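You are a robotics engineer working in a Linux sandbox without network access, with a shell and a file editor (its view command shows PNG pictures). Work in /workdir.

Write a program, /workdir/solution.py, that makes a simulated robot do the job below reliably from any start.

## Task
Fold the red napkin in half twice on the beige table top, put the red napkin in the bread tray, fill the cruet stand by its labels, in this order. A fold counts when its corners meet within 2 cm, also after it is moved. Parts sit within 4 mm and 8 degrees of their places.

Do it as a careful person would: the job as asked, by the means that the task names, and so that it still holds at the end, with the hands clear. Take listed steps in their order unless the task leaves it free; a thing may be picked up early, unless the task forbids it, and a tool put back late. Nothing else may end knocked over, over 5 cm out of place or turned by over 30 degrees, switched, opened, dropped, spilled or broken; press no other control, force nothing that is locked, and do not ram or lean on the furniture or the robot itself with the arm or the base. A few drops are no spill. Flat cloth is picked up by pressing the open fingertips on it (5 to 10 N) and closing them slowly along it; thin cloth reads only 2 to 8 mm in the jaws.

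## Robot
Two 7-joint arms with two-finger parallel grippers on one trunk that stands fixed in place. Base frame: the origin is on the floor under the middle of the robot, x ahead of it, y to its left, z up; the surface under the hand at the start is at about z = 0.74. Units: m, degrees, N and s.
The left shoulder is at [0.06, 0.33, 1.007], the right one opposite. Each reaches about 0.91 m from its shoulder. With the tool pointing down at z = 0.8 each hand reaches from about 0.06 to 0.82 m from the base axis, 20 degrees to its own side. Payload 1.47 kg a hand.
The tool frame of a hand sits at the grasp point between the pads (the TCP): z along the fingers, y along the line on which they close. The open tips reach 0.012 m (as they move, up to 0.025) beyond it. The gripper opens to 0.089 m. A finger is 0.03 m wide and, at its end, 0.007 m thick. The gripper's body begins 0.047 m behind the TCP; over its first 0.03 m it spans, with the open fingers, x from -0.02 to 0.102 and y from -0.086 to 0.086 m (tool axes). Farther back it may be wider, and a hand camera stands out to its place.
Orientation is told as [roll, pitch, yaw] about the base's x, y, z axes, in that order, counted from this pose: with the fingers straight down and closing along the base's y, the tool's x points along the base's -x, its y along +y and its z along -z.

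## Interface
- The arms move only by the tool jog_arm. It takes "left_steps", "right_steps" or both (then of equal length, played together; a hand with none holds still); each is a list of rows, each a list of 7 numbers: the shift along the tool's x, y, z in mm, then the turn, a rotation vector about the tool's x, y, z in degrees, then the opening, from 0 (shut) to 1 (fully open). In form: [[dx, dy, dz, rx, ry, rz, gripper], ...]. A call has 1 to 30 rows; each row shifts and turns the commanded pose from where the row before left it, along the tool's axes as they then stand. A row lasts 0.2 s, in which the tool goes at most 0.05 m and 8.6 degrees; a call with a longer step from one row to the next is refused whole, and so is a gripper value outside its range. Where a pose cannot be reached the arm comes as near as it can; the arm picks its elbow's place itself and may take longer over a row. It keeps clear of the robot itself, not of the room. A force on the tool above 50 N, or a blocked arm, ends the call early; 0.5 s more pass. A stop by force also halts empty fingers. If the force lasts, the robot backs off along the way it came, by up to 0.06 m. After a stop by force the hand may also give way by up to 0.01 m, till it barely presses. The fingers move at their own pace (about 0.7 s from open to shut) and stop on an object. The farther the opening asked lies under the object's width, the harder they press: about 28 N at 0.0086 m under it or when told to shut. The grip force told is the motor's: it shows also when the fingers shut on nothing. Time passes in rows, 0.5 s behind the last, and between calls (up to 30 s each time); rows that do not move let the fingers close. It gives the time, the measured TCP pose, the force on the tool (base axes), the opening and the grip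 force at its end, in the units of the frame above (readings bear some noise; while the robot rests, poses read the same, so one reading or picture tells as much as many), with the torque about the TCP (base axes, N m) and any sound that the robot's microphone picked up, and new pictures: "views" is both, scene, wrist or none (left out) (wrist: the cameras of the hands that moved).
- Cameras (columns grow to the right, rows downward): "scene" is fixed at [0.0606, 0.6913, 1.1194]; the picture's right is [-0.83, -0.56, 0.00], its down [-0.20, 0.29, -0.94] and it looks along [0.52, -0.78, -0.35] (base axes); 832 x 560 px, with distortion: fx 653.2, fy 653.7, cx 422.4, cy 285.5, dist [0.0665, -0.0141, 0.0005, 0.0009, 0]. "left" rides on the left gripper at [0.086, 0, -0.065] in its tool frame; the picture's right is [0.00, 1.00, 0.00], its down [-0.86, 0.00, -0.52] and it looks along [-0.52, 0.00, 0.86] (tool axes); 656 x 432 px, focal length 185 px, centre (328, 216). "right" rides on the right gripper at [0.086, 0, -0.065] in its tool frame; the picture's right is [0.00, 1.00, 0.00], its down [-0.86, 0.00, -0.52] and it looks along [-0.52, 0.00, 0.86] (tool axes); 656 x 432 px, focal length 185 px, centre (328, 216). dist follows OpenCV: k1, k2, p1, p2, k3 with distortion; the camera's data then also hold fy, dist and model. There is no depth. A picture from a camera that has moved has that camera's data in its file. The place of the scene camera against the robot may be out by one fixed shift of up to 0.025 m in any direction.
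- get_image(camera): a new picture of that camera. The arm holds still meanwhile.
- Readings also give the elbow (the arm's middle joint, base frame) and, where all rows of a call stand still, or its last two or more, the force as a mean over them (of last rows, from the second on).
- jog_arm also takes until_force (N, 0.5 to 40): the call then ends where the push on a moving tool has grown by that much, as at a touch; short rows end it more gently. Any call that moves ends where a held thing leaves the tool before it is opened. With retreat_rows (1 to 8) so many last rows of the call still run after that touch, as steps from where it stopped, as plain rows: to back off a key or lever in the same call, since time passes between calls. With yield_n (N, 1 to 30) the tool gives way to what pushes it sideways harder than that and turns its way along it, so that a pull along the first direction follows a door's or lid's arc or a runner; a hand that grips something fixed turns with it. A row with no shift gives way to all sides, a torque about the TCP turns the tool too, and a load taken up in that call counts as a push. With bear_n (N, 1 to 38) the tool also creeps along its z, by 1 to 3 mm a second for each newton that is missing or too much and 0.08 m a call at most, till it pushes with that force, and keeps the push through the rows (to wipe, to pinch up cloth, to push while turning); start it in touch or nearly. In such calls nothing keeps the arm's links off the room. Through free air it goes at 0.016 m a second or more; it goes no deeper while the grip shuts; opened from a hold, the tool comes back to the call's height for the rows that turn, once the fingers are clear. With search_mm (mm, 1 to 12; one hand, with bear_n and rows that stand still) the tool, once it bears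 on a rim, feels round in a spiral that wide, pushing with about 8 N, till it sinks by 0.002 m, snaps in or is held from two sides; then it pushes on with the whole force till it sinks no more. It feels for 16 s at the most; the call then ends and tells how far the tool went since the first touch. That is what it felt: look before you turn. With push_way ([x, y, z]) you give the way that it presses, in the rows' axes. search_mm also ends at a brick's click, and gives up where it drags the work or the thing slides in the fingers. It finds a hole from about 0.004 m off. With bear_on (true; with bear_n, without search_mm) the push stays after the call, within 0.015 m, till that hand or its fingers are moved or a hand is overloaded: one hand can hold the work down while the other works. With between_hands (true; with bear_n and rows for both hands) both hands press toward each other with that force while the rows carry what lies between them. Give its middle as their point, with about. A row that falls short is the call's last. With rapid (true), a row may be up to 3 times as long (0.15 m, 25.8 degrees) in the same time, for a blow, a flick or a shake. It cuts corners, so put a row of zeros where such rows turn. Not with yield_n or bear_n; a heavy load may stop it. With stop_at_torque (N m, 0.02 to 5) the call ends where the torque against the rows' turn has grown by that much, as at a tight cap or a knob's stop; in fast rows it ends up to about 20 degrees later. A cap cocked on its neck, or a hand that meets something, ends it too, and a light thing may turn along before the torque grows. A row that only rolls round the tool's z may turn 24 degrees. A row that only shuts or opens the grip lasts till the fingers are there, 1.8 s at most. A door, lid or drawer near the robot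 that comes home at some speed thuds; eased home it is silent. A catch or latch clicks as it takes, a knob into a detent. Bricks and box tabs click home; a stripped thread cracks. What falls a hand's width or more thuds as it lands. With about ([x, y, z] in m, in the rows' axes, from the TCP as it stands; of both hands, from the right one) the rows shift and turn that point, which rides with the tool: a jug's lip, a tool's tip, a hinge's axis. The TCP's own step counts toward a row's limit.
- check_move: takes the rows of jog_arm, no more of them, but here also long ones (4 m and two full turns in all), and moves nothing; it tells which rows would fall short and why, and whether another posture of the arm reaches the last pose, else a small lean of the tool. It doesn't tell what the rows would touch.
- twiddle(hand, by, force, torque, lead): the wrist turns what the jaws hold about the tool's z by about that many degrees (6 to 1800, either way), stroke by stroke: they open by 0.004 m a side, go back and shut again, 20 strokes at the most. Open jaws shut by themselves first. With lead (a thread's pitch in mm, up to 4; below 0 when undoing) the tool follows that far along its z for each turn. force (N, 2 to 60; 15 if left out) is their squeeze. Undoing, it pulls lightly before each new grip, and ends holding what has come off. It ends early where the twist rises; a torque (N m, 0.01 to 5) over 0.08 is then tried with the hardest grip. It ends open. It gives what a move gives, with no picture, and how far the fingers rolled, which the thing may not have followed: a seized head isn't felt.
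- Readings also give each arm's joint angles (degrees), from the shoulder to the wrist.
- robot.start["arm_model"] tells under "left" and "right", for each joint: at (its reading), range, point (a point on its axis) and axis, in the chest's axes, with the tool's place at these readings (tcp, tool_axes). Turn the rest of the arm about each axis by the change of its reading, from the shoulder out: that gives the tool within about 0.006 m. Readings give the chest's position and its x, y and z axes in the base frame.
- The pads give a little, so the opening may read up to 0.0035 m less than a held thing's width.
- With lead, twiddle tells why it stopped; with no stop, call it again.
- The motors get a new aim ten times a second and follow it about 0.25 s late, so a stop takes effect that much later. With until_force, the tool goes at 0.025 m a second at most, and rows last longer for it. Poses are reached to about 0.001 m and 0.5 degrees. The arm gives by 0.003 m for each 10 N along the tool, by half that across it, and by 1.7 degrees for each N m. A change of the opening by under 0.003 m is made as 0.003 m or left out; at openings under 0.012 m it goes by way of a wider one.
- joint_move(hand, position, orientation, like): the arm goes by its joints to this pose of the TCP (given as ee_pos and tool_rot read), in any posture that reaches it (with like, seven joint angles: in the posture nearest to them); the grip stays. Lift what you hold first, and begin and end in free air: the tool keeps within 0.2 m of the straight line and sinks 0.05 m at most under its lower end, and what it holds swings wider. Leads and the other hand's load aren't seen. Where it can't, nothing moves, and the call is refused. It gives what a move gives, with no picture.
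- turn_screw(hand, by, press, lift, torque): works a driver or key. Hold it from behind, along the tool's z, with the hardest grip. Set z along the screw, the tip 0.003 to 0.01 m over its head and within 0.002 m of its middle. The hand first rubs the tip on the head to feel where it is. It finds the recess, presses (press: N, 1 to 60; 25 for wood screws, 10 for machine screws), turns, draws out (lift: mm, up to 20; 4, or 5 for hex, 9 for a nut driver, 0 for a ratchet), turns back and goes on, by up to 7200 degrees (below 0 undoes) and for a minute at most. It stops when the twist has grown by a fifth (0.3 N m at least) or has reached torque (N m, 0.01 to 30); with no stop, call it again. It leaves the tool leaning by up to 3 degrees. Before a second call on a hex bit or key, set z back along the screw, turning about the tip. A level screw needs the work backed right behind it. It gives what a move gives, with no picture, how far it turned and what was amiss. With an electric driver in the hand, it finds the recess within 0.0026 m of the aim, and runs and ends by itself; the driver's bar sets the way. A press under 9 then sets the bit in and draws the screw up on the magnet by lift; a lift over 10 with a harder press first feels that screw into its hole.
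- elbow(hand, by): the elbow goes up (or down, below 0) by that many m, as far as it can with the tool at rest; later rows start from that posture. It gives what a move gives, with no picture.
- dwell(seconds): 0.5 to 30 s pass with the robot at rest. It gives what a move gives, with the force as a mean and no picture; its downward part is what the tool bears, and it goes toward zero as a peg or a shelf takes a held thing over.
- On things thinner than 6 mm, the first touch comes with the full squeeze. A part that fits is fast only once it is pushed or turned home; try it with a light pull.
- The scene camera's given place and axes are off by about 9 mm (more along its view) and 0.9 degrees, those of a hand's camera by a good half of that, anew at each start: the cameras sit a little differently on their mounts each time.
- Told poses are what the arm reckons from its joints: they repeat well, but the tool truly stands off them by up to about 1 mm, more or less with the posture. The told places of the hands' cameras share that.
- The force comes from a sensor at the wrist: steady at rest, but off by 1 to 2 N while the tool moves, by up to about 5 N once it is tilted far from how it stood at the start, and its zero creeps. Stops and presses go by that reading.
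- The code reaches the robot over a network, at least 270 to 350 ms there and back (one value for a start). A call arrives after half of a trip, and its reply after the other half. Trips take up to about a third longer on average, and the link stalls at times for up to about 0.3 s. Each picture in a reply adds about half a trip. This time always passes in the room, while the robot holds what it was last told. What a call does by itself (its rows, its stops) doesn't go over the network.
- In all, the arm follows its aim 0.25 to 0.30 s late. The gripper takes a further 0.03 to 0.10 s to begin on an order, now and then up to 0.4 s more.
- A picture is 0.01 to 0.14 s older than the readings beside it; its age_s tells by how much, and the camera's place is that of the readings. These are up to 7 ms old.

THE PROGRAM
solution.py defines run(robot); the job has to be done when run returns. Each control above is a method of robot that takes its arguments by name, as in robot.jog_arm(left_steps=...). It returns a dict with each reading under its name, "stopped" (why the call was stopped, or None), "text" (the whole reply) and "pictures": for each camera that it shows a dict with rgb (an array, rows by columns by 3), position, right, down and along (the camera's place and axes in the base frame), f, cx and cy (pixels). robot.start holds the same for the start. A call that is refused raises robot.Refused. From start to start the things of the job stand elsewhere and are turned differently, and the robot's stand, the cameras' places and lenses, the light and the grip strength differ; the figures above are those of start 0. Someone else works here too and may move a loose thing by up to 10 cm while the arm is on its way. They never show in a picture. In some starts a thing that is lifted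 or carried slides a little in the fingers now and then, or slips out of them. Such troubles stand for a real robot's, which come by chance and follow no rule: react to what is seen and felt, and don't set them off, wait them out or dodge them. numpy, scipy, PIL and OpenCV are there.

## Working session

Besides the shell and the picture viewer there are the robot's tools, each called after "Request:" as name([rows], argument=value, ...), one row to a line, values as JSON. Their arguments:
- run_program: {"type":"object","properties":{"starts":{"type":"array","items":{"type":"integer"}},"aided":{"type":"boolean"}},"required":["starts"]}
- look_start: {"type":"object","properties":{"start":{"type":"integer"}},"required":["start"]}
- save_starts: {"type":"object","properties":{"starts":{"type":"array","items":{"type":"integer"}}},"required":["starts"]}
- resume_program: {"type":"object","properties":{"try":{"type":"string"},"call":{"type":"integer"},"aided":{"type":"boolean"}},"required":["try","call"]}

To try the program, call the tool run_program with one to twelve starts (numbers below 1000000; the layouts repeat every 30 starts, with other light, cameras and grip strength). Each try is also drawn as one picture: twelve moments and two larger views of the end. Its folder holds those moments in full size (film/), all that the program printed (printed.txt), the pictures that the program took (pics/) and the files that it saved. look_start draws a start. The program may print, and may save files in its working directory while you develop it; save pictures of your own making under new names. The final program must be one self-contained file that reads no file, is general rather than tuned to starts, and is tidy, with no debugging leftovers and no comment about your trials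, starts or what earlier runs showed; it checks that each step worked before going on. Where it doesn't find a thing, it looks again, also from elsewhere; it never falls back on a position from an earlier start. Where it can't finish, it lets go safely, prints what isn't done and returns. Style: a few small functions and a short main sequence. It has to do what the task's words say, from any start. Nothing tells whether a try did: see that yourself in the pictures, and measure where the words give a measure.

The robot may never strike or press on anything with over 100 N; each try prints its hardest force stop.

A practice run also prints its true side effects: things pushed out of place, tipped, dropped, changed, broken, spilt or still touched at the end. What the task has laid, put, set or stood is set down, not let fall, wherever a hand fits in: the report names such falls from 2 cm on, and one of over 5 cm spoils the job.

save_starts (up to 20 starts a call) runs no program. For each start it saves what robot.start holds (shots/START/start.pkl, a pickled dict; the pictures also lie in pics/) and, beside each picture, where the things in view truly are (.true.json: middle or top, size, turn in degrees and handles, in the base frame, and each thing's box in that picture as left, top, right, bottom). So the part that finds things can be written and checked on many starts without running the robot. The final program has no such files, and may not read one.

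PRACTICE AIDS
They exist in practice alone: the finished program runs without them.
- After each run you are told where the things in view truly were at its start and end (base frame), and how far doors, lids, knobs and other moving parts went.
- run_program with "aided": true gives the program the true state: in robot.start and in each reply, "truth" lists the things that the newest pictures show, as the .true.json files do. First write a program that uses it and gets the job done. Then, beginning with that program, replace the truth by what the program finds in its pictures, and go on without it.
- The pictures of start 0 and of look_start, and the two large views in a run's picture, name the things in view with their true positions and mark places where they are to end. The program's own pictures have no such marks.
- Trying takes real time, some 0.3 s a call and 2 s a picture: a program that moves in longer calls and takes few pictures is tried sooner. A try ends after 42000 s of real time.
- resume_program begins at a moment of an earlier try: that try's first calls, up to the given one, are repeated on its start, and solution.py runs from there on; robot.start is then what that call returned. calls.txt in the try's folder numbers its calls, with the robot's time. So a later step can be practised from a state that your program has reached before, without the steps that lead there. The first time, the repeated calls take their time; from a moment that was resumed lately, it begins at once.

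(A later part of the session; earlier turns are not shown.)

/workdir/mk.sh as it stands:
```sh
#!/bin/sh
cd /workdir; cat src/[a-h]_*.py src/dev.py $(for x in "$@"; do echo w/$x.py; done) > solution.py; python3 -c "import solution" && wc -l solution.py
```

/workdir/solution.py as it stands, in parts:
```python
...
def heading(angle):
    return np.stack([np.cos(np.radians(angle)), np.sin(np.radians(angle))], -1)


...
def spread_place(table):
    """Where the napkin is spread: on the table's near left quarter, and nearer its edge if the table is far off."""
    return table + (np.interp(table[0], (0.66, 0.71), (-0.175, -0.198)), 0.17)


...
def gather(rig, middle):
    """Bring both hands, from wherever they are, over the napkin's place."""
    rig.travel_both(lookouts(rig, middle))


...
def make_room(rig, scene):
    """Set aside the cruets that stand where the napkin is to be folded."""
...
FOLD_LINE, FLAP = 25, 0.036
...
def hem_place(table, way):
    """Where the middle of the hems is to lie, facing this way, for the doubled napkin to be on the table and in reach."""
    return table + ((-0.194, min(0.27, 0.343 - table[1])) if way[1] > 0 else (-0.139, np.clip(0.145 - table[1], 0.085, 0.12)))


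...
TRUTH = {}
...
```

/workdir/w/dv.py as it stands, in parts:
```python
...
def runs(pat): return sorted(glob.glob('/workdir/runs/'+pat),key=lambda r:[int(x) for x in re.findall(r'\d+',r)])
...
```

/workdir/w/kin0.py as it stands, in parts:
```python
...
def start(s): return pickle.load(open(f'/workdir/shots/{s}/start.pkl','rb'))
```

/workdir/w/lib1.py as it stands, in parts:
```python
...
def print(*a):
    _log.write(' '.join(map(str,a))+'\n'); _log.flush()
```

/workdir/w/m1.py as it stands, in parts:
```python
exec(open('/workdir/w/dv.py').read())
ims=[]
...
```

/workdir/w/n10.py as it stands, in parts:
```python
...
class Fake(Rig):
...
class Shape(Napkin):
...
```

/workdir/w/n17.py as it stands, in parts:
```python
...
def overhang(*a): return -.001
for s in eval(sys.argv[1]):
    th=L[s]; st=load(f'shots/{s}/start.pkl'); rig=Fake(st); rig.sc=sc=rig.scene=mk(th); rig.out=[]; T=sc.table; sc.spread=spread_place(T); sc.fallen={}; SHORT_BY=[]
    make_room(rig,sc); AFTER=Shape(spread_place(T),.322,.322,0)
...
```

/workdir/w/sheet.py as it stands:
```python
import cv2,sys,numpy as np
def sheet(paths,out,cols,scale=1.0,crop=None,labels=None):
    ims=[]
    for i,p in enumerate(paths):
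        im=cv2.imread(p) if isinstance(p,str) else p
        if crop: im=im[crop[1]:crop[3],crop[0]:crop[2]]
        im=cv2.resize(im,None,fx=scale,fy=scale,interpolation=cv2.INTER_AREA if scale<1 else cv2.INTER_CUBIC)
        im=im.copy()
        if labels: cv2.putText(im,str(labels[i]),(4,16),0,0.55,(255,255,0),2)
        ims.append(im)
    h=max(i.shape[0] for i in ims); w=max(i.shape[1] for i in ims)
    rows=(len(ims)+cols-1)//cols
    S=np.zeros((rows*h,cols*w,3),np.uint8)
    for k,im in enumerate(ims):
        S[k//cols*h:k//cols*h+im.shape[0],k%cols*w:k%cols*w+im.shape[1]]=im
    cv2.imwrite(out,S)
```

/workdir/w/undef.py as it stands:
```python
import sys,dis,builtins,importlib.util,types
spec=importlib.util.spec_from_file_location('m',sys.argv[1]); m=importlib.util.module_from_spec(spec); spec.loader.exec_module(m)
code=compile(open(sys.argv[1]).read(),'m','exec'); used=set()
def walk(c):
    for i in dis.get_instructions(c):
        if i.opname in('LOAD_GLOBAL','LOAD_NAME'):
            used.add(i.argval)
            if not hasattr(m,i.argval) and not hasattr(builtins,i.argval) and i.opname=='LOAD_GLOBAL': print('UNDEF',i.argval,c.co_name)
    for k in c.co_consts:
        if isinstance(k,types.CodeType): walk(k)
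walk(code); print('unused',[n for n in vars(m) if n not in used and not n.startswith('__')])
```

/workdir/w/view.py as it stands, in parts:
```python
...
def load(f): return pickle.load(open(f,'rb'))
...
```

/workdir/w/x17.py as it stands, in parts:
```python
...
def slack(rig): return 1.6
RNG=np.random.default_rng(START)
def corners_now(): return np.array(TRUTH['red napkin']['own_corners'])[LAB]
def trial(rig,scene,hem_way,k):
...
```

```bash
cd /workdir && sed -i 's/default_rng(START)/default_rng(abs(START))/' w/x17.py && ./mk.sh x17; python3 w/undef.py solution.py; cat > w/n18.py <<'EOF'
src=open('w/n17.py').read(); exec(src[:src.index('for s in eval')])
START=1; TRUTH={'red napkin':dict(own_corners=[[.6,.2,.74],[.6,.2,.74],[.3,.2,.74],[.3,.2,.74]],top_z=.75)}; LAB=[0,1,2,3]
x=open('w/x17.py').read(); exec(x[x.index('RNG='):x.index('def run')])
def log(*a): print(*a) if a[0].startswith('TRIAL') else None
for s in eval(sys.argv[1]):
    th=L[s]; st=load(f'shots/{s}/start.pkl'); rig=Fake(st); rig.sc=sc=rig.scene=mk(th); rig.out=[]; T=sc.table; sc.spread=spread_place(T); sc.fallen={}; SHORT_BY=[]
    make_room(rig,sc); gather(rig,sc.spread)
    for side in (-1,1):
        h=side*heading(FOLD_LINE-90); AFTER=Shape(hem_place(T,h)-.08*h,.33,.16,FOLD_LINE)
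        for k in range(3): trial(rig,sc,h,k)
    print({(b[0],str(b[1]),b[-1]) if b[1]!='unlevel' else 'u' for b in map(lambda b:tuple(map(str,b)),rig.bad)})
EOF
timeout 60 python3 -u w/n18.py "[11]" 2>&1 | tail -12 | cut -c1-260
```

```text
1971 solution.py
unused ['run', 'devrig', 'ROUNDS', 'TRY', 'VAR']
TRIAL {'opening': 0.04, 'speed': 0.0035, 'force': 16.0, 'inset': 0.032, 'lean': 13.0, 'k': 0, 'hand': 'left', 'n': 1, 'w': [4.0, 4.0], 'mv': [0, 0, 0, 0], 'off': [0, 0], 'pre': [0, 0], 'post': [0, 0], 'lop': [4, 2], 'over': -1, 'top': 0.75}
TRIAL {'opening': 0.04, 'speed': 0.0035, 'force': 16.0, 'inset': 0.012, 'lean': 13.0, 'k': 1, 'hand': 'left', 'n': 1, 'w': [4.0, 4.0], 'mv': [0, 0, 0, 0], 'off': [0, 0], 'pre': [0, 0], 'post': [0, 0], 'lop': [4, 2], 'over': -1, 'top': 0.75}
TRIAL {'opening': 0.06, 'speed': 0.007, 'force': 6.0, 'inset': 0.032, 'lean': 13.0, 'k': 2, 'hand': 'left', 'n': 1, 'w': [4.0, 4.0], 'mv': [0, 0, 0, 0], 'off': [0, 0], 'pre': [0, 0], 'post': [0, 0], 'lop': [4, 2], 'over': -1, 'top': 0.75}
TRIAL {'opening': 0.04, 'speed': 0.0035, 'force': 10.0, 'inset': 0.012, 'lean': 13.0, 'k': 0, 'hand': 'right', 'n': 1, 'w': [4.0, 4.0], 'mv': [0, 0, 0, 0], 'off': [0, 0], 'pre': [0, 0], 'post': [0, 0], 'lop': [4, 2], 'over': -1, 'top': 0.75}
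TRIAL {'opening': 0.06, 'speed': 0.0035, 'force': 16.0, 'inset': 0.019, 'lean': 4.0, 'k': 1, 'hand': 'right', 'n': 1, 'w': [4.0, 4.0], 'mv': [0, 0, 0, 0], 'off': [0, 0], 'pre': [0, 0], 'post': [0, 0], 'lop': [4, 2], 'over': -1, 'top': 0.75}
TRIAL {'opening': 0.04, 'speed': 0.007, 'force': 16.0, 'inset': 0.012, 'lean': 13.0, 'k': 2, 'hand': 'right', 'n': 1, 'w': [4.0, 4.0], 'mv': [0, 0, 0, 0], 'off': [0, 0], 'pre': [0, 0], 'post': [0, 0], 'lop': [4, 2], 'over': -1, 'top': 0.75}
set()
```

Request:
run_program(starts=[990,991,992,993,994,996,997,998,999,1000,1001,1003], aided=true)

```text
start 990: the program crashed; ended at 397 s after 159 calls; force stops 0; side effects: none; picture: runs/044_start990/film.png
truly, at the start (base frame, m): red napkin middle [0.484, 0.128, 0.76], its own corners [[0.366, 0.164, 0.757], [0.454, 0.118, 0.741], [0.6, 0.097, 0.741], [0.422, 0.185, 0.765]], 20% lying open; beige table top top [0.66, -0.05, 0.74], turned -90.0 degrees; set basket top [0.433, -0.25, 0.744], turned -89.0 degrees; salt cellar middle [0.845, -0.327, 0.771], turned -75.0 degrees; pepper pot middle [0.484, -0.07, 0.771], turned -162.0 degrees; oil cruet middle [0.678, -0.252, 0.787], turned 99.0 degrees; vinegar cruet middle [0.734, -0.206, 0.787], turned 173.0 degrees; herb shaker middle [0.726, 0.165, 0.771], turned -127.0 degrees; bread tray middle [0.433, -0.25, 0.757], turned -89.0 degrees
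truly, at the end (base frame, m): red napkin middle [0.498, 0.183, 0.743], its own corners [[0.638, 0.286, 0.742], [0.647, 0.279, 0.741], [0.318, 0.238, 0.741], [0.344, 0.244, 0.747]], 49% lying open; beige table top top [0.66, -0.05, 0.74], turned -90.0 degrees; set basket top [0.433, -0.25, 0.744], turned -89.0 degrees; salt cellar middle [0.845, -0.327, 0.771], turned -75.0 degrees; vinegar cruet middle [0.734, -0.206, 0.787], turned 173.0 degrees; herb shaker middle [0.726, 0.165, 0.771], turned -127.0 degrees; cruet stand middle [0.712, -0.02, 0.752], turned -90.0 degrees; dough mixer guard middle [0.55, 0.453, 0.583], turned to 0.0 degrees (shut 0.0, open 80.0); bread tray middle [0.433, -0.25, 0.757], turned -89.0 degrees; cruet set leaflet middle [0.899, -0.048, 0.873], turned -94.0 degrees
truly, parts that move: dough mixer speed dial turns from 0 (shut) to 120 (open) degrees: 0 at the start, 0 to 0 on the way, 0 at the end; dough mixer guard turns from 0 (shut) to 80 (open) degrees: 0 at the start, 0 to 0 on the way, 0 at the end
Traceback (most recent call last):
  File "solution.py", line 1971, in run
    raise SystemError('experiment only')
SystemError: experiment only

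start 991: the program crashed; ended at 371 s after 151 calls; force stops 0; side effects: none; picture: runs/044_start991/film.png
truly, at the start (base frame, m): red napkin middle [0.507, 0.167, 0.759], its own corners [[0.457, 0.264, 0.741], [0.476, 0.171, 0.741], [0.603, 0.084, 0.741], [0.451, 0.238, 0.762]], 22% lying open; beige table top top [0.66, 0.0, 0.74], turned -90.0 degrees; set basket top [0.439, -0.19, 0.744], turned -84.0 degrees; salt cellar middle [0.614, 0.001, 0.771], turned -131.0 degrees; pepper pot middle [0.605, -0.167, 0.771], turned 161.0 degrees; oil cruet middle [0.733, -0.163, 0.787], turned 67.0 degrees; vinegar cruet middle [0.625, -0.089, 0.787], turned 116.0 degrees; herb shaker middle [0.751, 0.2, 0.771], turned -86.0 degrees; bread tray middle [0.439, -0.19, 0.757], turned -84.0 degrees; cruet stand middle [0.712, 0.03, 0.752], turned -90.0 degrees
truly, at the end (base frame, m): red napkin middle [0.383, 0.139, 0.752], its own corners [[0.461, 0.048, 0.767], [0.389, 0.075, 0.745], [0.361, 0.339, 0.741], [0.451, 0.131, 0.759]], 19% lying open; beige table top top [0.66, 0.0, 0.74], turned -90.0 degrees; set basket top [0.439, -0.19, 0.744], turned -84.0 degrees; salt cellar middle [0.664, -0.217, 0.771], turned -136.0 degrees; pepper pot middle [0.605, -0.167, 0.771], turned 161.0 degrees; oil cruet middle [0.733, -0.163, 0.787], turned 67.0 degrees; vinegar cruet middle [0.624, -0.297, 0.787], turned 112.0 degrees; herb shaker middle [0.751, 0.2, 0.771], turned -86.0 degrees; cruet stand middle [0.712, 0.03, 0.752], turned -90.0 degrees; bread tray middle [0.439, -0.19, 0.757], turned -84.0 degrees
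truly, parts that move: dough mixer speed dial turns from 0 (shut) to 120 (open) degrees: 0 at the start, 0 to 0 on the way, 0 at the end; drinks fridge door turns from 0 (shut) to 112 (open) degrees: 0 at the start, 0 to 0 on the way, 0 at the end; dough mixer guard turns from 0 (shut) to 80 (open) degrees: 0 at the start, 0 to 0 on the way, 0 at the end
Traceback (most recent call last):
  File "solution.py", line 1971, in run
    raise SystemError('experiment only')
SystemError: experiment only

start 992: the program crashed; ended at 337 s after 138 calls; force stops 0; side effects: none; picture: runs/044_start992/film.png
truly, at the start (base frame, m): red napkin middle [0.492, 0.121, 0.761], its own corners [[0.439, 0.245, 0.741], [0.483, 0.132, 0.742], [0.54, 0.003, 0.741], [0.455, 0.18, 0.783]], 23% lying open; beige table top top [0.61, 0.05, 0.74], turned -90.0 degrees; set basket top [0.396, -0.092, 0.744], turned -92.0 degrees; salt cellar middle [0.608, -0.255, 0.771], turned -102.0 degrees; pepper pot middle [0.609, -0.092, 0.771], turned -144.0 degrees; oil cruet middle [0.678, -0.17, 0.787], turned 132.0 degrees; vinegar cruet middle [0.733, -0.106, 0.787], turned -111.0 degrees; herb shaker middle [0.697, 0.284, 0.771], turned 16.0 degrees; drinks fridge door middle [0.38, -0.637, 0.956], turned to 0.0 degrees (shut 0.0, open 112.0); drink can middle [0.57, -0.548, 0.852], turned -92.0 degrees; drink can middle [0.568, -0.46, 0.852], turned -91.0 degrees; drink can middle [0.569, -0.639, 0.852], turned -90.0 degrees; cruet stand middle [0.662, 0.08, 0.752], turned -90.0 degrees; bread tray middle [0.396, -0.092, 0.757], turned -92.0 degrees; drink can middle [0.649, -0.55, 0.852], turned -92.0 degrees; drink can middle [0.648, -0.459, 0.852], turned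 -90.0 degrees
truly, at the end (base frame, m): red napkin middle [0.413, 0.187, 0.744], its own corners [[0.316, 0.04, 0.741], [0.574, 0.179, 0.741], [0.575, 0.181, 0.743], [0.327, 0.046, 0.743]], 46% lying open; beige table top top [0.61, 0.05, 0.74], turned -90.0 degrees; set basket top [0.396, -0.092, 0.744], turned -92.0 degrees; salt cellar middle [0.608, -0.255, 0.771], turned -102.0 degrees; pepper pot middle [0.609, -0.092, 0.771], turned -144.0 degrees; oil cruet middle [0.678, -0.17, 0.787], turned 132.0 degrees; vinegar cruet middle [0.733, -0.106, 0.787], turned -111.0 degrees; herb shaker middle [0.697, 0.284, 0.771], turned 16.0 degrees; bread tray middle [0.396, -0.092, 0.757], turned -92.0 degrees; cruet stand middle [0.662, 0.08, 0.752], turned -90.0 degrees; dough mixer guard middle [0.5, 0.553, 0.583], turned to 0.0 degrees (shut 0.0, open 80.0); cruet set leaflet middle [0.869, 0.05, 0.873], turned -90.0 degrees
truly, parts that move: drinks fridge door turns from 0 (shut) to 112 (open) degrees: 0 at the start, 0 to 0 on the way, 0 at the end; dough mixer speed dial turns from 0 (shut) to 120 (open) degrees: 0 at the start, 0 to 0 on the way, 0 at the end; dough mixer guard turns from 0 (shut) to 80 (open) degrees: 0 at the start, 0 to 0 on the way, 0 at the end
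Traceback (most recent call last):
  File "solution.py", line 1971, in run
    raise SystemError('experiment only')
SystemError: experiment only

start 993: the program crashed; ended at 417 s after 188 calls; force stops 0; side effects: none; picture: runs/044_start993/film.png
truly, at the start (base frame, m): red napkin middle [0.467, 0.093, 0.761], its own corners [[0.35, 0.122, 0.741], [0.433, 0.074, 0.741], [0.56, 0.084, 0.741], [0.43, 0.146, 0.768]], 19% lying open; beige table top top [0.66, -0.05, 0.74], turned -90.0 degrees; set basket top [0.458, -0.262, 0.744], turned -94.0 degrees; salt cellar middle [0.56, -0.088, 0.771], turned -109.0 degrees; pepper pot middle [0.725, -0.352, 0.771], turned 103.0 degrees; oil cruet middle [0.668, -0.259, 0.787], turned 60.0 degrees; vinegar cruet middle [0.685, -0.187, 0.787], turned 110.0 degrees; herb shaker middle [0.609, 0.151, 0.771], turned -154.0 degrees; drinks fridge door middle [0.43, -0.737, 0.956], turned to 0.0 degrees (shut 0.0, open 112.0); drink can middle [0.62, -0.648, 0.852], turned -92.0 degrees; drink can middle [0.618, -0.56, 0.852], turned -91.0 degrees; drink can middle [0.619, -0.739, 0.852], turned -90.0 degrees; cruet stand middle [0.712, -0.02, 0.752], turned -90.0 degrees
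truly, at the end (base frame, m): red napkin middle [0.497, 0.177, 0.744], its own corners [[0.6, 0.321, 0.739], [0.576, 0.319, 0.738], [0.323, 0.183, 0.741], [0.336, 0.183, 0.745]], 48% lying open; set basket top [0.458, -0.262, 0.744], turned -94.0 degrees; salt cellar middle [0.642, -0.329, 0.771], turned -119.0 degrees; pepper pot middle [0.725, -0.352, 0.771], turned 103.0 degrees; oil cruet middle [0.668, -0.259, 0.787], turned 60.0 degrees; vinegar cruet middle [0.685, -0.187, 0.787], turned 110.0 degrees; herb shaker middle [0.726, 0.169, 0.771], turned -147.0 degrees; cruet stand middle [0.712, -0.02, 0.752], turned -90.0 degrees; dough mixer guard middle [0.55, 0.453, 0.583], turned to 0.0 degrees (shut 0.0, open 80.0); cruet set leaflet middle [0.873, 0.004, 0.873], turned -87.0 degrees; dough mixer speed dial middle [0.638, 0.507, 0.68], turned to 0.0 degrees (shut 0.0, open 120.0); bread tray middle [0.458, -0.262, 0.757], turned -94.0 degrees
truly, parts that move: drinks fridge door turns from 0 (shut) to 112 (open) degrees: 0 at the start, 0 to 0 on the way, 0 at the end; dough mixer speed dial turns from 0 (shut) to 120 (open) degrees: 0 at the start, 0 to 0 on the way, 0 at the end; dough mixer guard turns from 0 (shut) to 80 (open) degrees: 0 at the start, 0 to 0 on the way, 0 at the end
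Traceback (most recent call last):
  File "solution.py", line 1971, in run
    raise SystemError('experiment only')
SystemError: experiment only

start 994: the program crashed; ended at 283 s after 126 calls; force stops 0; side effects: none; picture: runs/044_start994/film.png
truly, at the start (base frame, m): red napkin middle [0.54, 0.116, 0.76], its own corners [[0.482, 0.213, 0.741], [0.521, 0.121, 0.742], [0.597, 0.065, 0.741], [0.531, 0.183, 0.772]], 20% lying open; beige table top top [0.66, 0.0, 0.74], turned -90.0 degrees; set basket top [0.418, -0.205, 0.744], turned -88.0 degrees; salt cellar middle [0.676, -0.222, 0.771], turned 168.0 degrees; pepper pot middle [0.788, -0.12, 0.771], turned 105.0 degrees; oil cruet middle [0.672, -0.284, 0.787], turned -171.0 degrees; vinegar cruet middle [0.64, -0.143, 0.787], turned 119.0 degrees; herb shaker middle [0.62, 0.285, 0.771], turned -38.0 degrees; bread tray middle [0.418, -0.205, 0.757], turned -88.0 degrees; cruet stand middle [0.712, 0.03, 0.752], turned -90.0 degrees
truly, at the end (base frame, m): red napkin middle [0.463, 0.174, 0.742], its own corners [[0.3, 0.338, 0.751], [0.617, 0.34, 0.741], [0.633, 0.008, 0.741], [0.304, 0.014, 0.743]], 96% lying open; beige table top top [0.66, 0.0, 0.74], turned -90.0 degrees; set basket top [0.418, -0.205, 0.744], turned -88.0 degrees; salt cellar middle [0.676, -0.222, 0.771], turned 168.0 degrees; pepper pot middle [0.788, -0.12, 0.771], turned 105.0 degrees; oil cruet middle [0.672, -0.284, 0.787], turned -171.0 degrees; vinegar cruet middle [0.64, -0.143, 0.787], turned 119.0 degrees; herb shaker middle [0.711, 0.283, 0.771], turned -27.0 degrees; cruet stand middle [0.712, 0.03, 0.752], turned -90.0 degrees; bread tray middle [0.418, -0.205, 0.757], turned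 -88.0 degrees
truly, parts that move: dough mixer speed dial turns from 0 (shut) to 120 (open) degrees: 0 at the start, 0 to 0 on the way, 0 at the end; dough mixer guard turns from 0 (shut) to 80 (open) degrees: 0 at the start, 0 to 0 on the way, 0 at the end
Traceback (most recent call last):
  File "solution.py", line 1971, in run
    raise SystemError('experiment only')
SystemError: experiment only

start 996: the program crashed; ended at 335 s after 153 calls; force stops 0; side effects: none; picture: runs/044_start996/film.png
truly, at the start (base frame, m): red napkin middle [0.479, 0.078, 0.759], its own corners [[0.4, 0.183, 0.744], [0.448, 0.089, 0.741], [0.546, 0.035, 0.741], [0.468, 0.093, 0.758]], 23% lying open; beige table top top [0.66, -0.05, 0.74], turned -90.0 degrees; set basket top [0.439, -0.228, 0.744], turned -81.0 degrees; salt cellar middle [0.621, -0.322, 0.771], turned -64.0 degrees; pepper pot middle [0.681, -0.228, 0.771], turned 64.0 degrees; oil cruet middle [0.74, -0.189, 0.787], turned -88.0 degrees; vinegar cruet middle [0.628, -0.058, 0.787], turned -117.0 degrees; herb shaker middle [0.546, 0.234, 0.771], turned -31.0 degrees; bread tray middle [0.439, -0.228, 0.757], turned -81.0 degrees
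truly, at the end (base frame, m): red napkin middle [0.482, 0.177, 0.744], its own corners [[0.602, 0.29, 0.742], [0.58, 0.291, 0.748], [0.367, 0.269, 0.741], [0.311, 0.209, 0.741]], 47% lying open; beige table top top [0.66, -0.05, 0.74], turned -90.0 degrees; set basket top [0.439, -0.228, 0.744], turned -81.0 degrees; salt cellar middle [0.621, -0.322, 0.771], turned -64.0 degrees; pepper pot middle [0.681, -0.228, 0.771], turned 64.0 degrees; oil cruet middle [0.74, -0.189, 0.787], turned -88.0 degrees; vinegar cruet middle [0.722, -0.292, 0.787], turned -125.0 degrees; herb shaker middle [0.724, 0.229, 0.771], turned -32.0 degrees; cruet stand middle [0.712, -0.02, 0.752], turned -90.0 degrees; bread tray middle [0.439, -0.228, 0.757], turned -81.0 degrees
truly, parts that move: dough mixer speed dial turns from 0 (shut) to 120 (open) degrees: 0 at the start, 0 to 0 on the way, 0 at the end; dough mixer guard turns from 0 (shut) to 80 (open) degrees: 0 at the start, 0 to 0 on the way, 0 at the end
Traceback (most recent call last):
  File "solution.py", line 1971, in run
    raise SystemError('experiment only')
SystemError: experiment only

start 997: the program crashed; ended at 326 s after 143 calls; force stops 0; side effects: none; picture: runs/044_start997/film.png
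truly, at the start (base frame, m): red napkin middle [0.516, 0.098, 0.758], its own corners [[0.394, 0.142, 0.741], [0.496, 0.096, 0.741], [0.602, 0.099, 0.741], [0.483, 0.119, 0.775]], 21% lying open; beige table top top [0.66, -0.05, 0.74], turned -90.0 degrees; set basket top [0.447, -0.251, 0.744], turned -85.0 degrees; salt cellar middle [0.617, -0.016, 0.771], turned -145.0 degrees; pepper pot middle [0.623, -0.13, 0.771], turned 109.0 degrees; oil cruet middle [0.714, -0.266, 0.787], turned 123.0 degrees; vinegar cruet middle [0.775, -0.224, 0.787], turned 149.0 degrees; herb shaker middle [0.746, 0.196, 0.771], turned -106.0 degrees; bread tray middle [0.447, -0.251, 0.757], turned -85.0 degrees; cruet stand middle [0.712, -0.02, 0.752], turned -90.0 degrees
truly, at the end (base frame, m): red napkin middle [0.487, 0.18, 0.745], its own corners [[0.611, 0.299, 0.741], [0.567, 0.291, 0.741], [0.331, 0.23, 0.741], [0.351, 0.235, 0.742]], 44% lying open; beige table top top [0.66, -0.05, 0.74], turned -90.0 degrees; set basket top [0.447, -0.251, 0.744], turned -85.0 degrees; salt cellar middle [0.627, -0.208, 0.771], turned -146.0 degrees; pepper pot middle [0.623, -0.13, 0.771], turned 109.0 degrees; oil cruet middle [0.714, -0.266, 0.787], turned 123.0 degrees; vinegar cruet middle [0.775, -0.224, 0.787], turned 149.0 degrees; herb shaker middle [0.746, 0.196, 0.771], turned -106.0 degrees; cruet stand middle [0.712, -0.02, 0.752], turned -90.0 degrees; bread tray middle [0.447, -0.251, 0.757], turned -85.0 degrees
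truly, parts that move: dough mixer speed dial turns from 0 (shut) to 120 (open) degrees: 0 at the start, 0 to 0 on the way, 0 at the end; dough mixer guard turns from 0 (shut) to 80 (open) degrees: 0 at the start, 0 to 0 on the way, 0 at the end
Traceback (most recent call last):
  File "solution.py", line 1971, in run
    raise SystemError('experiment only')
SystemError: experiment only

start 998: the program crashed; ended at 318 s after 142 calls; force stops 0; side effects: none; picture: runs/044_start998/film.png
truly, at the start (base frame, m): red napkin middle [0.452, 0.065, 0.76], its own corners [[0.389, 0.176, 0.745], [0.433, 0.081, 0.74], [0.526, 0.013, 0.741], [0.428, 0.127, 0.794]], 22% lying open; beige table top top [0.66, -0.05, 0.74], turned -90.0 degrees; set basket top [0.44, -0.25, 0.744], turned -90.0 degrees; salt cellar middle [0.601, -0.137, 0.771], turned -137.0 degrees; pepper pot middle [0.712, -0.348, 0.771], turned 23.0 degrees; oil cruet middle [0.783, -0.368, 0.787], turned -87.0 degrees; vinegar cruet middle [0.735, -0.198, 0.787], turned 29.0 degrees; herb shaker middle [0.675, 0.195, 0.771], turned 3.0 degrees; drinks fridge door middle [0.43, -0.737, 0.956], turned to 0.0 degrees (shut 0.0, open 112.0); drink can middle [0.62, -0.648, 0.852], turned -92.0 degrees; drink can middle [0.618, -0.56, 0.852], turned -91.0 degrees; drink can middle [0.619, -0.739, 0.852], turned -90.0 degrees; cruet stand middle [0.712, -0.02, 0.752], turned -90.0 degrees
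truly, at the end (base frame, m): red napkin middle [0.515, 0.185, 0.744], its own corners [[0.632, 0.296, 0.741], [0.638, 0.287, 0.741], [0.365, 0.257, 0.741], [0.37, 0.255, 0.742]], 46% lying open; beige table top top [0.66, -0.05, 0.74], turned -90.0 degrees; set basket top [0.44, -0.25, 0.744], turned -90.0 degrees; salt cellar middle [0.601, -0.137, 0.771], turned -137.0 degrees; pepper pot middle [0.712, -0.348, 0.771], turned 23.0 degrees; vinegar cruet middle [0.735, -0.198, 0.787], turned 29.0 degrees; herb shaker middle [0.726, 0.191, 0.771], turned 3.0 degrees; cruet stand middle [0.712, -0.02, 0.752], turned -90.0 degrees; dough mixer guard middle [0.55, 0.453, 0.583], turned to 0.0 degrees (shut 0.0, open 80.0); bread tray middle [0.44, -0.25, 0.757], turned -90.0 degrees; cruet set leaflet middle [0.919, -0.05, 0.873], turned -90.0 degrees
truly, parts that move: drinks fridge door turns from 0 (shut) to 112 (open) degrees: 0 at the start, 0 to 0 on the way, 0 at the end; dough mixer speed dial turns from 0 (shut) to 120 (open) degrees: 0 at the start, 0 to 0 on the way, 0 at the end; dough mixer guard turns from 0 (shut) to 80 (open) degrees: 0 at the start, 0 to 0 on the way, 0 at the end
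Traceback (most recent call last):
  File "solution.py", line 1971, in run
    raise SystemError('experiment only')
SystemError: experiment only

start 999: the program crashed; ended at 378 s after 143 calls; force stops 0; side effects: none; picture: runs/044_start999/film.png
truly, at the start (base frame, m): red napkin middle [0.481, 0.068, 0.76], its own corners [[0.401, 0.16, 0.753], [0.453, 0.075, 0.741], [0.574, -0.003, 0.743], [0.442, 0.101, 0.789]], 21% lying open; beige table top top [0.66, 0.0, 0.74], turned -90.0 degrees; set basket top [0.436, -0.203, 0.744], turned -87.0 degrees; salt cellar middle [0.684, -0.165, 0.771], turned 43.0 degrees; pepper pot middle [0.742, -0.275, 0.771], turned 165.0 degrees; oil cruet middle [0.642, -0.258, 0.787], turned 5.0 degrees; vinegar cruet middle [0.538, -0.034, 0.787], turned 97.0 degrees; herb shaker middle [0.62, 0.191, 0.771], turned -53.0 degrees; drinks fridge door middle [0.43, -0.687, 0.956], turned to 0.0 degrees (shut 0.0, open 112.0); drink can middle [0.62, -0.598, 0.852], turned -92.0 degrees; drink can middle [0.619, -0.689, 0.852], turned -90.0 degrees; drink can middle [0.618, -0.51, 0.852], turned -91.0 degrees; drink can middle [0.699, -0.6, 0.852], turned -92.0 degrees; drink can middle [0.7, -0.691, 0.852], turned -92.0 degrees; cruet stand middle [0.712, 0.03, 0.752], turned -90.0 degrees; drink can middle [0.698, -0.509, 0.852], turned -90.0 degrees
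truly, at the end (base frame, m): red napkin middle [0.387, 0.179, 0.75], its own corners [[0.422, 0.367, 0.742], [0.471, 0.255, 0.742], [0.318, 0.105, 0.755], [0.429, 0.125, 0.741]], 30% lying open; beige table top top [0.66, 0.0, 0.74], turned -90.0 degrees; set basket top [0.436, -0.203, 0.744], turned -87.0 degrees; salt cellar middle [0.684, -0.165, 0.771], turned 43.0 degrees; pepper pot middle [0.742, -0.275, 0.771], turned 165.0 degrees; oil cruet middle [0.642, -0.258, 0.787], turned 5.0 degrees; vinegar cruet middle [0.608, -0.158, 0.787], turned 81.0 degrees; herb shaker middle [0.728, 0.223, 0.771], turned -48.0 degrees; cruet stand middle [0.712, 0.03, 0.752], turned -90.0 degrees; bread tray middle [0.436, -0.203, 0.757], turned -87.0 degrees
truly, parts that move: drinks fridge door turns from 0 (shut) to 112 (open) degrees: 0 at the start, 0 to 0 on the way, 0 at the end; dough mixer speed dial turns from 0 (shut) to 120 (open) degrees: 0 at the start, 0 to 0 on the way, 0 at the end; dough mixer guard turns from 0 (shut) to 80 (open) degrees: 0 at the start, 0 to 0 on the way, 0 at the end
Traceback (most recent call last):
  File "solution.py", line 1971, in run
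    raise SystemError('experiment only')
SystemError: experiment only

start 1000: the program crashed; ended at 617 s after 141 calls; force stops 0; side effects: none; picture: runs/044_start1000/film.png
truly, at the start (base frame, m): red napkin middle [0.477, 0.075, 0.759], its own corners [[0.368, 0.147, 0.748], [0.453, 0.091, 0.742], [0.57, 0.037, 0.741], [0.421, 0.119, 0.773]], 22% lying open; beige table top top [0.66, 0.0, 0.74], turned -90.0 degrees; set basket top [0.416, -0.199, 0.744], turned -91.0 degrees; salt cellar middle [0.736, -0.173, 0.771], turned -3.0 degrees; pepper pot middle [0.71, -0.259, 0.771], turned -167.0 degrees; oil cruet middle [0.624, -0.284, 0.787], turned -139.0 degrees; vinegar cruet middle [0.668, -0.134, 0.787], turned -106.0 degrees; herb shaker middle [0.639, 0.315, 0.771], turned 161.0 degrees; drinks fridge door middle [0.43, -0.687, 0.956], turned to 0.0 degrees (shut 0.0, open 112.0); drink can middle [0.62, -0.598, 0.852], turned -92.0 degrees; drink can middle [0.619, -0.689, 0.852], turned -90.0 degrees; drink can middle [0.618, -0.51, 0.852], turned -91.0 degrees; cruet stand middle [0.712, 0.03, 0.752], turned -90.0 degrees; drink can middle [0.699, -0.6, 0.852], turned -92.0 degrees; drink can middle [0.7, -0.691, 0.852], turned -92.0 degrees; drink can middle [0.698, -0.509, 0.852], turned -90.0 degrees
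truly, at the end (base frame, m): red napkin middle [0.493, 0.213, 0.743], its own corners [[0.615, 0.328, 0.747], [0.611, 0.33, 0.741], [0.323, 0.259, 0.741], [0.323, 0.256, 0.742]], 47% lying open; set basket top [0.416, -0.199, 0.744], turned -91.0 degrees; oil cruet middle [0.624, -0.284, 0.787], turned -139.0 degrees; herb shaker middle [0.725, 0.321, 0.771], turned 162.0 degrees; cruet stand middle [0.712, 0.03, 0.752], turned -90.0 degrees; dough mixer guard middle [0.55, 0.503, 0.583], turned to 0.0 degrees (shut 0.0, open 80.0); dough mixer speed dial middle [0.638, 0.557, 0.68], turned to 0.0 degrees (shut 0.0, open 120.0); bread tray middle [0.416, -0.199, 0.757], turned -91.0 degrees; cruet set leaflet middle [0.895, -0.026, 0.873], turned -89.0 degrees
truly, parts that move: drinks fridge door turns from 0 (shut) to 112 (open) degrees: 0 at the start, 0 to 0 on the way, 0 at the end; dough mixer speed dial turns from 0 (shut) to 120 (open) degrees: 0 at the start, 0 to 0 on the way, 0 at the end; dough mixer guard turns from 0 (shut) to 80 (open) degrees: 0 at the start, 0 to 0 on the way, 0 at the end
Traceback (most recent call last):
  File "solution.py", line 1971, in run
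    raise SystemError('experiment only')
SystemError: experiment only

start 1001: the program crashed; ended at 473 s after 140 calls; force stops 0; side effects: none; picture: runs/044_start1001/film.png
truly, at the start (base frame, m): red napkin middle [0.425, 0.067, 0.757], its own corners [[0.343, 0.159, 0.741], [0.401, 0.073, 0.74], [0.515, 0.021, 0.741], [0.408, 0.085, 0.783]], 22% lying open; beige table top top [0.61, -0.05, 0.74], turned -90.0 degrees; set basket top [0.442, -0.247, 0.744], turned -100.0 degrees; salt cellar middle [0.667, -0.357, 0.771], turned 146.0 degrees; pepper pot middle [0.711, -0.293, 0.771], turned -166.0 degrees; oil cruet middle [0.63, -0.259, 0.787], turned 99.0 degrees; vinegar cruet middle [0.645, -0.205, 0.787], turned 86.0 degrees; herb shaker middle [0.567, 0.049, 0.771], turned 75.0 degrees; bread tray middle [0.442, -0.247, 0.757], turned -100.0 degrees; drinks fridge door middle [0.38, -0.738, 0.956], turned to 0.0 degrees (shut 0.0, open 112.0); cruet stand middle [0.662, -0.02, 0.752], turned -90.0 degrees
truly, at the end (base frame, m): red napkin middle [0.489, 0.188, 0.743], its own corners [[0.588, 0.332, 0.733], [0.598, 0.326, 0.738], [0.308, 0.185, 0.742], [0.316, 0.18, 0.743]], 48% lying open; beige table top top [0.61, -0.05, 0.74], turned -90.0 degrees; set basket top [0.442, -0.247, 0.744], turned -100.0 degrees; salt cellar middle [0.667, -0.357, 0.771], turned 146.0 degrees; pepper pot middle [0.711, -0.293, 0.771], turned -166.0 degrees; oil cruet middle [0.63, -0.259, 0.787], turned 99.0 degrees; vinegar cruet middle [0.645, -0.205, 0.787], turned 86.0 degrees; herb shaker middle [0.675, 0.171, 0.771], turned 75.0 degrees; cruet stand middle [0.662, -0.02, 0.752], turned -90.0 degrees; dough mixer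 guard middle [0.5, 0.453, 0.583], turned to 0.0 degrees (shut 0.0, open 80.0); cruet set leaflet middle [0.869, -0.05, 0.873], turned -90.0 degrees; bread tray middle [0.442, -0.247, 0.757], turned -100.0 degrees
truly, parts that move: drinks fridge door turns from 0 (shut) to 112 (open) degrees: 0 at the start, 0 to 0 on the way, 0 at the end; dough mixer speed dial turns from 0 (shut) to 120 (open) degrees: 0 at the start, 0 to 0 on the way, 0 at the end; dough mixer guard turns from 0 (shut) to 80 (open) degrees: 0 at the start, 0 to 0 on the way, 0 at the end
Traceback (most recent call last):
  File "solution.py", line 1971, in run
    raise SystemError('experiment only')
SystemError: experiment only

start 1003: the program crashed; ended at 310 s after 141 calls; force stops 0; side effects: none; picture: runs/044_start1003/film.png
truly, at the start (base frame, m): red napkin middle [0.446, 0.169, 0.759], its own corners [[0.352, 0.255, 0.749], [0.43, 0.173, 0.741], [0.53, 0.142, 0.741], [0.408, 0.207, 0.782]], 22% lying open; beige table top top [0.56, 0.0, 0.74], turned -90.0 degrees; set basket top [0.417, -0.212, 0.744], turned -89.0 degrees; salt cellar middle [0.507, -0.036, 0.771], turned 113.0 degrees; pepper pot middle [0.663, -0.13, 0.771], turned -96.0 degrees; oil cruet middle [0.604, -0.282, 0.787], turned -145.0 degrees; vinegar cruet middle [0.602, -0.163, 0.787], turned -114.0 degrees; herb shaker middle [0.531, 0.279, 0.771], turned 79.0 degrees; drinks fridge door middle [0.33, -0.687, 0.956], turned to 0.0 degrees (shut 0.0, open 112.0); cruet stand middle [0.612, 0.03, 0.752], turned -90.0 degrees; drink can middle [0.519, -0.689, 0.852], turned -90.0 degrees; drink can middle [0.52, -0.598, 0.852], turned -92.0 degrees; cruet set leaflet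 middle [0.807, -0.042, 0.873], turned -90.0 degrees; drink can middle [0.518, -0.51, 0.852], turned -91.0 degrees; drink can middle [0.6, -0.691, 0.852], turned -92.0 degrees; drink can middle [0.599, -0.6, 0.852], turned -92.0 degrees
truly, at the end (base frame, m): red napkin middle [0.357, 0.17, 0.744], its own corners [[0.259, 0.043, 0.741], [0.507, 0.19, 0.741], [0.536, 0.187, 0.743], [0.243, 0.089, 0.742]], 45% lying open; beige table top top [0.56, 0.0, 0.74], turned -90.0 degrees; set basket top [0.417, -0.212, 0.744], turned -89.0 degrees; salt cellar middle [0.244, -0.102, 0.771], turned 115.0 degrees; pepper pot middle [0.663, -0.13, 0.771], turned -96.0 degrees; oil cruet middle [0.604, -0.282, 0.787], turned -145.0 degrees; vinegar cruet middle [0.602, -0.163, 0.787], turned -114.0 degrees; herb shaker middle [0.625, 0.278, 0.771], turned 81.0 degrees; cruet stand middle [0.612, 0.03, 0.752], turned -90.0 degrees; bread tray middle [0.417, -0.212, 0.757], turned -89.0 degrees
truly, parts that move: drinks fridge door turns from 0 (shut) to 112 (open) degrees: 0 at the start, 0 to 0 on the way, 0 at the end; dough mixer speed dial turns from 0 (shut) to 120 (open) degrees: 0 at the start, 0 to 0 on the way, 0 at the end; dough mixer guard turns from 0 (shut) to 80 (open) degrees: 0 at the start, 0 to 0 on the way, 0 at the end; dough mixer hook turns from 0 (shut) to 180 (open) degrees: 0 at the start, 0 to 0 on the way, 0 at the end
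Traceback (most recent call last):
  File "solution.py", line 1971, in run
    raise SystemError('experiment only')
SystemError: experiment only
```

```bash
cd /workdir; python3 mkfinal.py; cp solution.py final_a.py; grep -H FINISH runs/044_*/log.txt | sed 's/runs.044_start//;s/.log.txt//'; grep -l Traceback runs/044_*/log.txt; cat > w/m2.py <<'EOF'
import glob,numpy as np
R=[]
for d in sorted(glob.glob('runs/044_*')):
    for l in open(d+'/log.txt'):
        if l.startswith('TRIAL {'): r=eval(l[6:]); r['s']=d.split('start')[1]; R.append(r)
        elif l.startswith('TRIAL'): print(d,l[:100])
for r in R:
    mv=r['mv']; r['dif']=(mv[0]+mv[3]-mv[1]-mv[2])
    print(r['s'],r['k'],r['hand'][0],'o%d v%.1f F%d i%d l%d'%(r['opening']*1e3,r['speed']*1e3,r['force'],r['inset']*1e3,r['lean']),'n',r['n'],r['w'],r['mv'],'dif',r['dif'],'off',r['off'],r['pre'],r['post'],'lop',r['lop'],'over',r['over'])
EOF
python3 w/m2.py
```

```text
1787 lines; longest 158
1000:FINISH t 616.6 wall 3124 trials 5
1001:FINISH t 472.5 wall 2712 trials 5
1003:FINISH t 308.9 wall 1528 trials 1
990:FINISH t 396.3 wall 1885 trials 3
991:FINISH t 369.6 wall 2010 trials 0
992:FINISH t 336.9 wall 1843 trials 4
993:FINISH t 416.8 wall 1841 trials 5
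994:FINISH t 282.4 wall 1509 trials 3
996:FINISH t 334.0 wall 1629 trials 4
997:FINISH t 324.9 wall 1712 trials 5
998:FINISH t 318.1 wall 1785 trials 5
999:FINISH t 376.7 wall 1855 trials 0
runs/044_start991/log.txt
runs/044_start994/log.txt
runs/044_start999/log.txt
1000 0 l o40 v3.5 F16 i19 l4 n 1 [2.0, 2.4] [20, 18, 20, 27] dif 9 off [-5, -5] [6, 7] [5, 11] lop [10, 10] over -1
1000 1 l o40 v7.0 F6 i19 l4 n 1 [10.0, 2.4] [15, 13, 16, 23] dif 9 off [-5, -3] [5, 9] [5, 16] lop [11, 4] over 3
1000 2 l o40 v7.0 F10 i12 l13 n 1 [3.6, 2.8] [22, 23, 15, 14] dif -2 off [-4, -3] [4, 4] [5, 5] lop [20, 6] over -18
1000 3 l o60 v7.0 F10 i12 l4 n 1 [8.4, 2.8] [41, 42, 27, 27] dif -1 off [-4, -5] [4, 6] [5, 6] lop [21, -4] over -11
1000 4 l o60 v3.5 F16 i12 l4 n 3 [39.2, 29.6] [14, 15, 19, 22] dif 2 off [-5, -6] [5, 8] [5, 5] lop [2, 2] over 12
1001 0 l o60 v3.5 F16 i12 l4 n 2 [3.6, 4.0] [30, 25, 42, 42] dif 5 off [10, -2] [10, 2] [17, 4] lop [40, 42] over -20
1001 1 l o40 v3.5 F16 i12 l13 n 1 [2.9, 4.0] [31, 30, 32, 36] dif 5 off [13, -6] [14, 7] [13, 6] lop [3, -4] over 1
1001 2 l o40 v7.0 F10 i19 l13 n 1 [10.4, 4.4] [33, 29, 18, 15] dif 1 off [10, -13] [12, 18] [17, 21] lop [8, -6] over -5
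1001 3 l o40 v3.5 F6 i12 l13 n 1 [9.6, 3.2] [31, 29, 24, 25] dif 3 off [10, -14] [13, 21] [14, 20] lop [6, -5] over -10
1001 4 l o60 v7.0 F16 i32 l13 n 3 [24.8, 34.8] [12, 15, 4, 27] dif 20 off [11, -13] [13, 21] [11, 10] lop [10, -6] over 6
1003 0 r o40 v7.0 F10 i12 l13 n 1 [1.5, 2.1] [27, 29, 13, 14] dif -1 off [12, -28] [16, 28] [16, 47] lop [10, 9] over -20
990 0 l o60 v7.0 F16 i19 l4 n 1 [3.1, 2.8] [40, 39, 42, 42] dif 1 off [3, -9] [3, 9] [4, 10] lop [-4, 6] over -10
990 1 l o40 v7.0 F10 i12 l13 n 1 [2.8, 3.1] [21, 20, 26, 26] dif 1 off [4, -8] [4, 9] [4, 8] lop [1, 2] over -20
990 2 l o40 v3.5 F16 i12 l13 n 1 [2.0, 2.8] [21, 12, 12, 23] dif 20 off [1, -8] [1, 8] [14, 11] lop [11, -10] over -3
992 0 r o40 v3.5 F16 i12 l4 n 1 [2.5, 2.0] [18, 12, 20, 41] dif 27 off [3, -11] [3, 11] [6, 17] lop [-3, 2] over -2
992 1 r o60 v3.5 F16 i12 l4 n 1 [2.5, 2.7] [28, 29, 39, 40] dif 0 off [2, -1] [4, 14] [3, 15] lop [1, -13] over -7
992 2 r o60 v3.5 F6 i12 l4 n 1 [3.2, 6.7] [30, 30, 22, 22] dif 0 off [0, 2] [1, 13] [2, 14] lop [16, -2] over 1
992 3 r o60 v3.5 F10 i32 l13 n 1 [10.0, 2.7] [29, 30, 30, 31] dif 0 off [-1, 3] [1, 16] [2, 17] lop [12, -12] over 1
993 0 l o60 v7.0 F10 i12 l4 n 1 [10.0, 8.4] [33, 32, 26, 28] dif 3 off [1, -8] [1, 8] [2, 8] lop [15, -3] over 1
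993 1 l o40 v3.5 F16 i32 l13 n 1 [2.4, 6.8] [25, 27, 23, 36] dif 11 off [-13, -7] [25, 7] [27, 14] lop [34, -14] over -1
993 2 l o40 v3.5 F16 i32 l13 n 1 [3.2, 8.8] [27, 29, 32, 34] dif 0 off [-15, -3] [38, 15] [38, 17] lop [4, 2] over -12
993 3 l o40 v7.0 F6 i32 l4 n 1 [8.4, 2.8] [30, 23, 25, 24] dif 6 off [-13, -4] [37, 17] [30, 16] lop [41, -9] over -5
993 4 l o40 v3.5 F16 i19 l4 n 1 [2.8, 3.2] [25, 23, 30, 27] dif -1 off [-11, -5] [27, 15] [24, 13] lop [8, 4] over -1
994 0 l o60 v7.0 F6 i12 l4 n 1 [10.0, 2.8] [36, 31, 27, 29] dif 7 off [4, -7] [6, 8] [5, 9] lop [19, 8] over -8
994 1 l o40 v3.5 F10 i12 l4 n 1 [3.2, 2.8] [15, 11, 29, 37] dif 12 off [-2, -5] [29, 9] [28, 15] lop [29, 10] over -3
994 2 l o40 v3.5 F16 i32 l4 n 1 [2.8, 2.4] [25, 19, 27, 35] dif 14 off [-10, -3] [28, 9] [21, 17] lop [13, 8] over -1
996 0 l o60 v7.0 F6 i19 l4 n 1 [2.9, 8.1] [39, 31, 36, 43] dif 15 off [-11, -9] [15, 13] [4, 17] lop [4, 7] over -2
996 1 l o40 v3.5 F6 i32 l13 n 1 [2.9, 2.3] [21, 23, 30, 32] dif 0 off [-4, -7] [17, 17] [19, 19] lop [-6, 5] over -10
996 2 l o40 v7.0 F10 i19 l13 n 1 [2.3, 2.3] [20, 21, 30, 26] dif -5 off [-5, -6] [19, 19] [20, 16] lop [-8, 24] over -3
996 3 l o60 v3.5 F6 i19 l4 n 1 [2.9, 4.4] [24, 25, 45, 43] dif -3 off [-7, -9] [21, 16] [22, 16] lop [-16, 22] over 2
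997 0 l o60 v3.5 F6 i32 l13 n 1 [8.3, 7.2] [36, 32, 33, 34] dif 5 off [-3, -10] [5, 11] [0, 11] lop [14, -5] over -14
997 1 l o60 v7.0 F6 i19 l4 n 1 [2.9, 2.9] [39, 35, 36, 35] dif 3 off [1, -7] [1, 12] [3, 11] lop [11, 0] over -15
997 2 l o60 v3.5 F10 i12 l13 n 1 [2.9, 3.2] [36, 38, 20, 27] dif 5 off [7, -5] [8, 9] [5, 15] lop [29, 4] over -17
997 3 l o60 v7.0 F6 i19 l13 n 1 [3.2, 2.9] [42, 41, 38, 40] dif 3 off [4, 2] [5, 25] [6, 28] lop [19, -12] over -18
997 4 l o60 v3.5 F6 i32 l4 n 1 [2.9, 4.3] [31, 29, 21, 15] dif -4 off [4, 3] [5, 28] [7, 22] lop [22, -15] over -18
998 0 l o60 v3.5 F10 i12 l13 n 1 [3.2, 3.2] [42, 39, 42, 45] dif 6 off [2, -8] [4, 8] [6, 8] lop [2, -1] over -20
998 1 l o60 v7.0 F6 i19 l4 n 1 [3.2, 8.8] [39, 35, 43, 44] dif 5 off [4, -7] [5, 7] [4, 6] lop [1, 6] over -12
998 2 l o60 v3.5 F16 i32 l13 n 1 [3.2, 2.8] [43, 39, 38, 38] dif 4 off [4, -7] [4, 7] [10, 7] lop [12, -6] over -9
998 3 l o60 v7.0 F10 i32 l4 n 1 [3.2, 2.8] [37, 38, 34, 39] dif 4 off [9, -7] [9, 8] [8, 10] lop [13, -7] over -20
998 4 l o60 v7.0 F6 i12 l13 n 1 [9.9, 3.2] [37, 30, 31, 31] dif 7 off [6, -2] [6, 10] [15, 9] lop [16, -11] over -1
```

```bash
cd /workdir && for s in 1000 1001 990 997 991; do echo $s $(grep -oE "t [0-9.]+ wall [0-9]+" runs/044_start$s/log.txt | sed 's/t //;s/ wall /:/' | tr '\n' ' '); done; for s in 991 994 999; do tail -3 runs/044_start$s/log.txt | head -1; done; for s in 960 977 984; do echo $s $(grep -oE "t [0-9.]+ wall [0-9]+" runs/042_start$s/log.txt | sed 's/t //;s/ wall /:/' | tr '\n' ' '); done; nproc; uptime; cat > w/m3.py <<'EOF'
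exec(open('/workdir/w/dv.py').read())
I=[]
for r in runs('044_*'):
    T=[eval(l[6:]) for l in open(r+'/log.txt') if l.startswith('TRIAL {')]
    for t in T:
        f=glob.glob(r+f"/shot_*_mid{t['k']}.pkl")[0]
        im=load(f)['pic']['rgb'][...,::-1].copy()[160:290,228:428]
        cv2.putText(im,'%s.%d o%d F%d i%d l%d'%(r[-3:],t['k'],t['opening']*1e3,t['force'],t['inset']*1e3,t['lean']),(2,12),0,.42,(0,0,0),1); I.append((t['opening'],t['lean'],t['force'],im))
I.sort(key=lambda i:i[:3]); sheet([i[3] for i in I],'w/a.jpg',8)
EOF
python3 w/m3.py
```

```text
1000 60.3:75 96.7:330 127.1:490 182.4:868 203.7:1000 224.3:1116 250.8:1296 274.1:1427 616.6:3124
1001 55.6:70 96.0:419 125.7:597 177.1:942 216.8:1256 239.9:1419 265.6:1542 292.4:1672 472.5:2712
990 99.5:125 139.0:409 168.9:604 199.8:782 230.4:926 287.9:1273 335.2:1603 364.2:1735 396.3:1885
997 60.1:78 102.0:405 132.2:564 187.7:904 216.9:1093 238.2:1221 268.8:1444 291.4:1547 324.9:1712 324.9:1712
991 83.0:106 113.4:340 144.2:562 177.2:856 203.4:1054 235.0:1276 270.1:1527 298.0:1661 337.6:1854 369.6:2010 369.6:2010
<run_path>.Failed: wall cap
<run_path>.Failed: wall cap
<run_path>.Failed: wall cap
960 95.5:96 136.3:283 160.6:369 192.5:460 244.5:641 284.9:764
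977 158.5:148 195.5:322 225.7:405 278.6:568 363.2:836
984 89.3:90 125.7:234 150.4:329 181.2:417 207.1:491 259.8:679 286.5:777 316.7:880 342.1:976 368.2:1068 399.7:1189 424.6:1270 464.2:1408 496.0:1495 520.5:1578 571.8:1767 597.2:1881 597.2:1881
2
 21:24:22 up 1 day,  5:06,  0 users,  load average: 0.09, 0.03, 0.01
```

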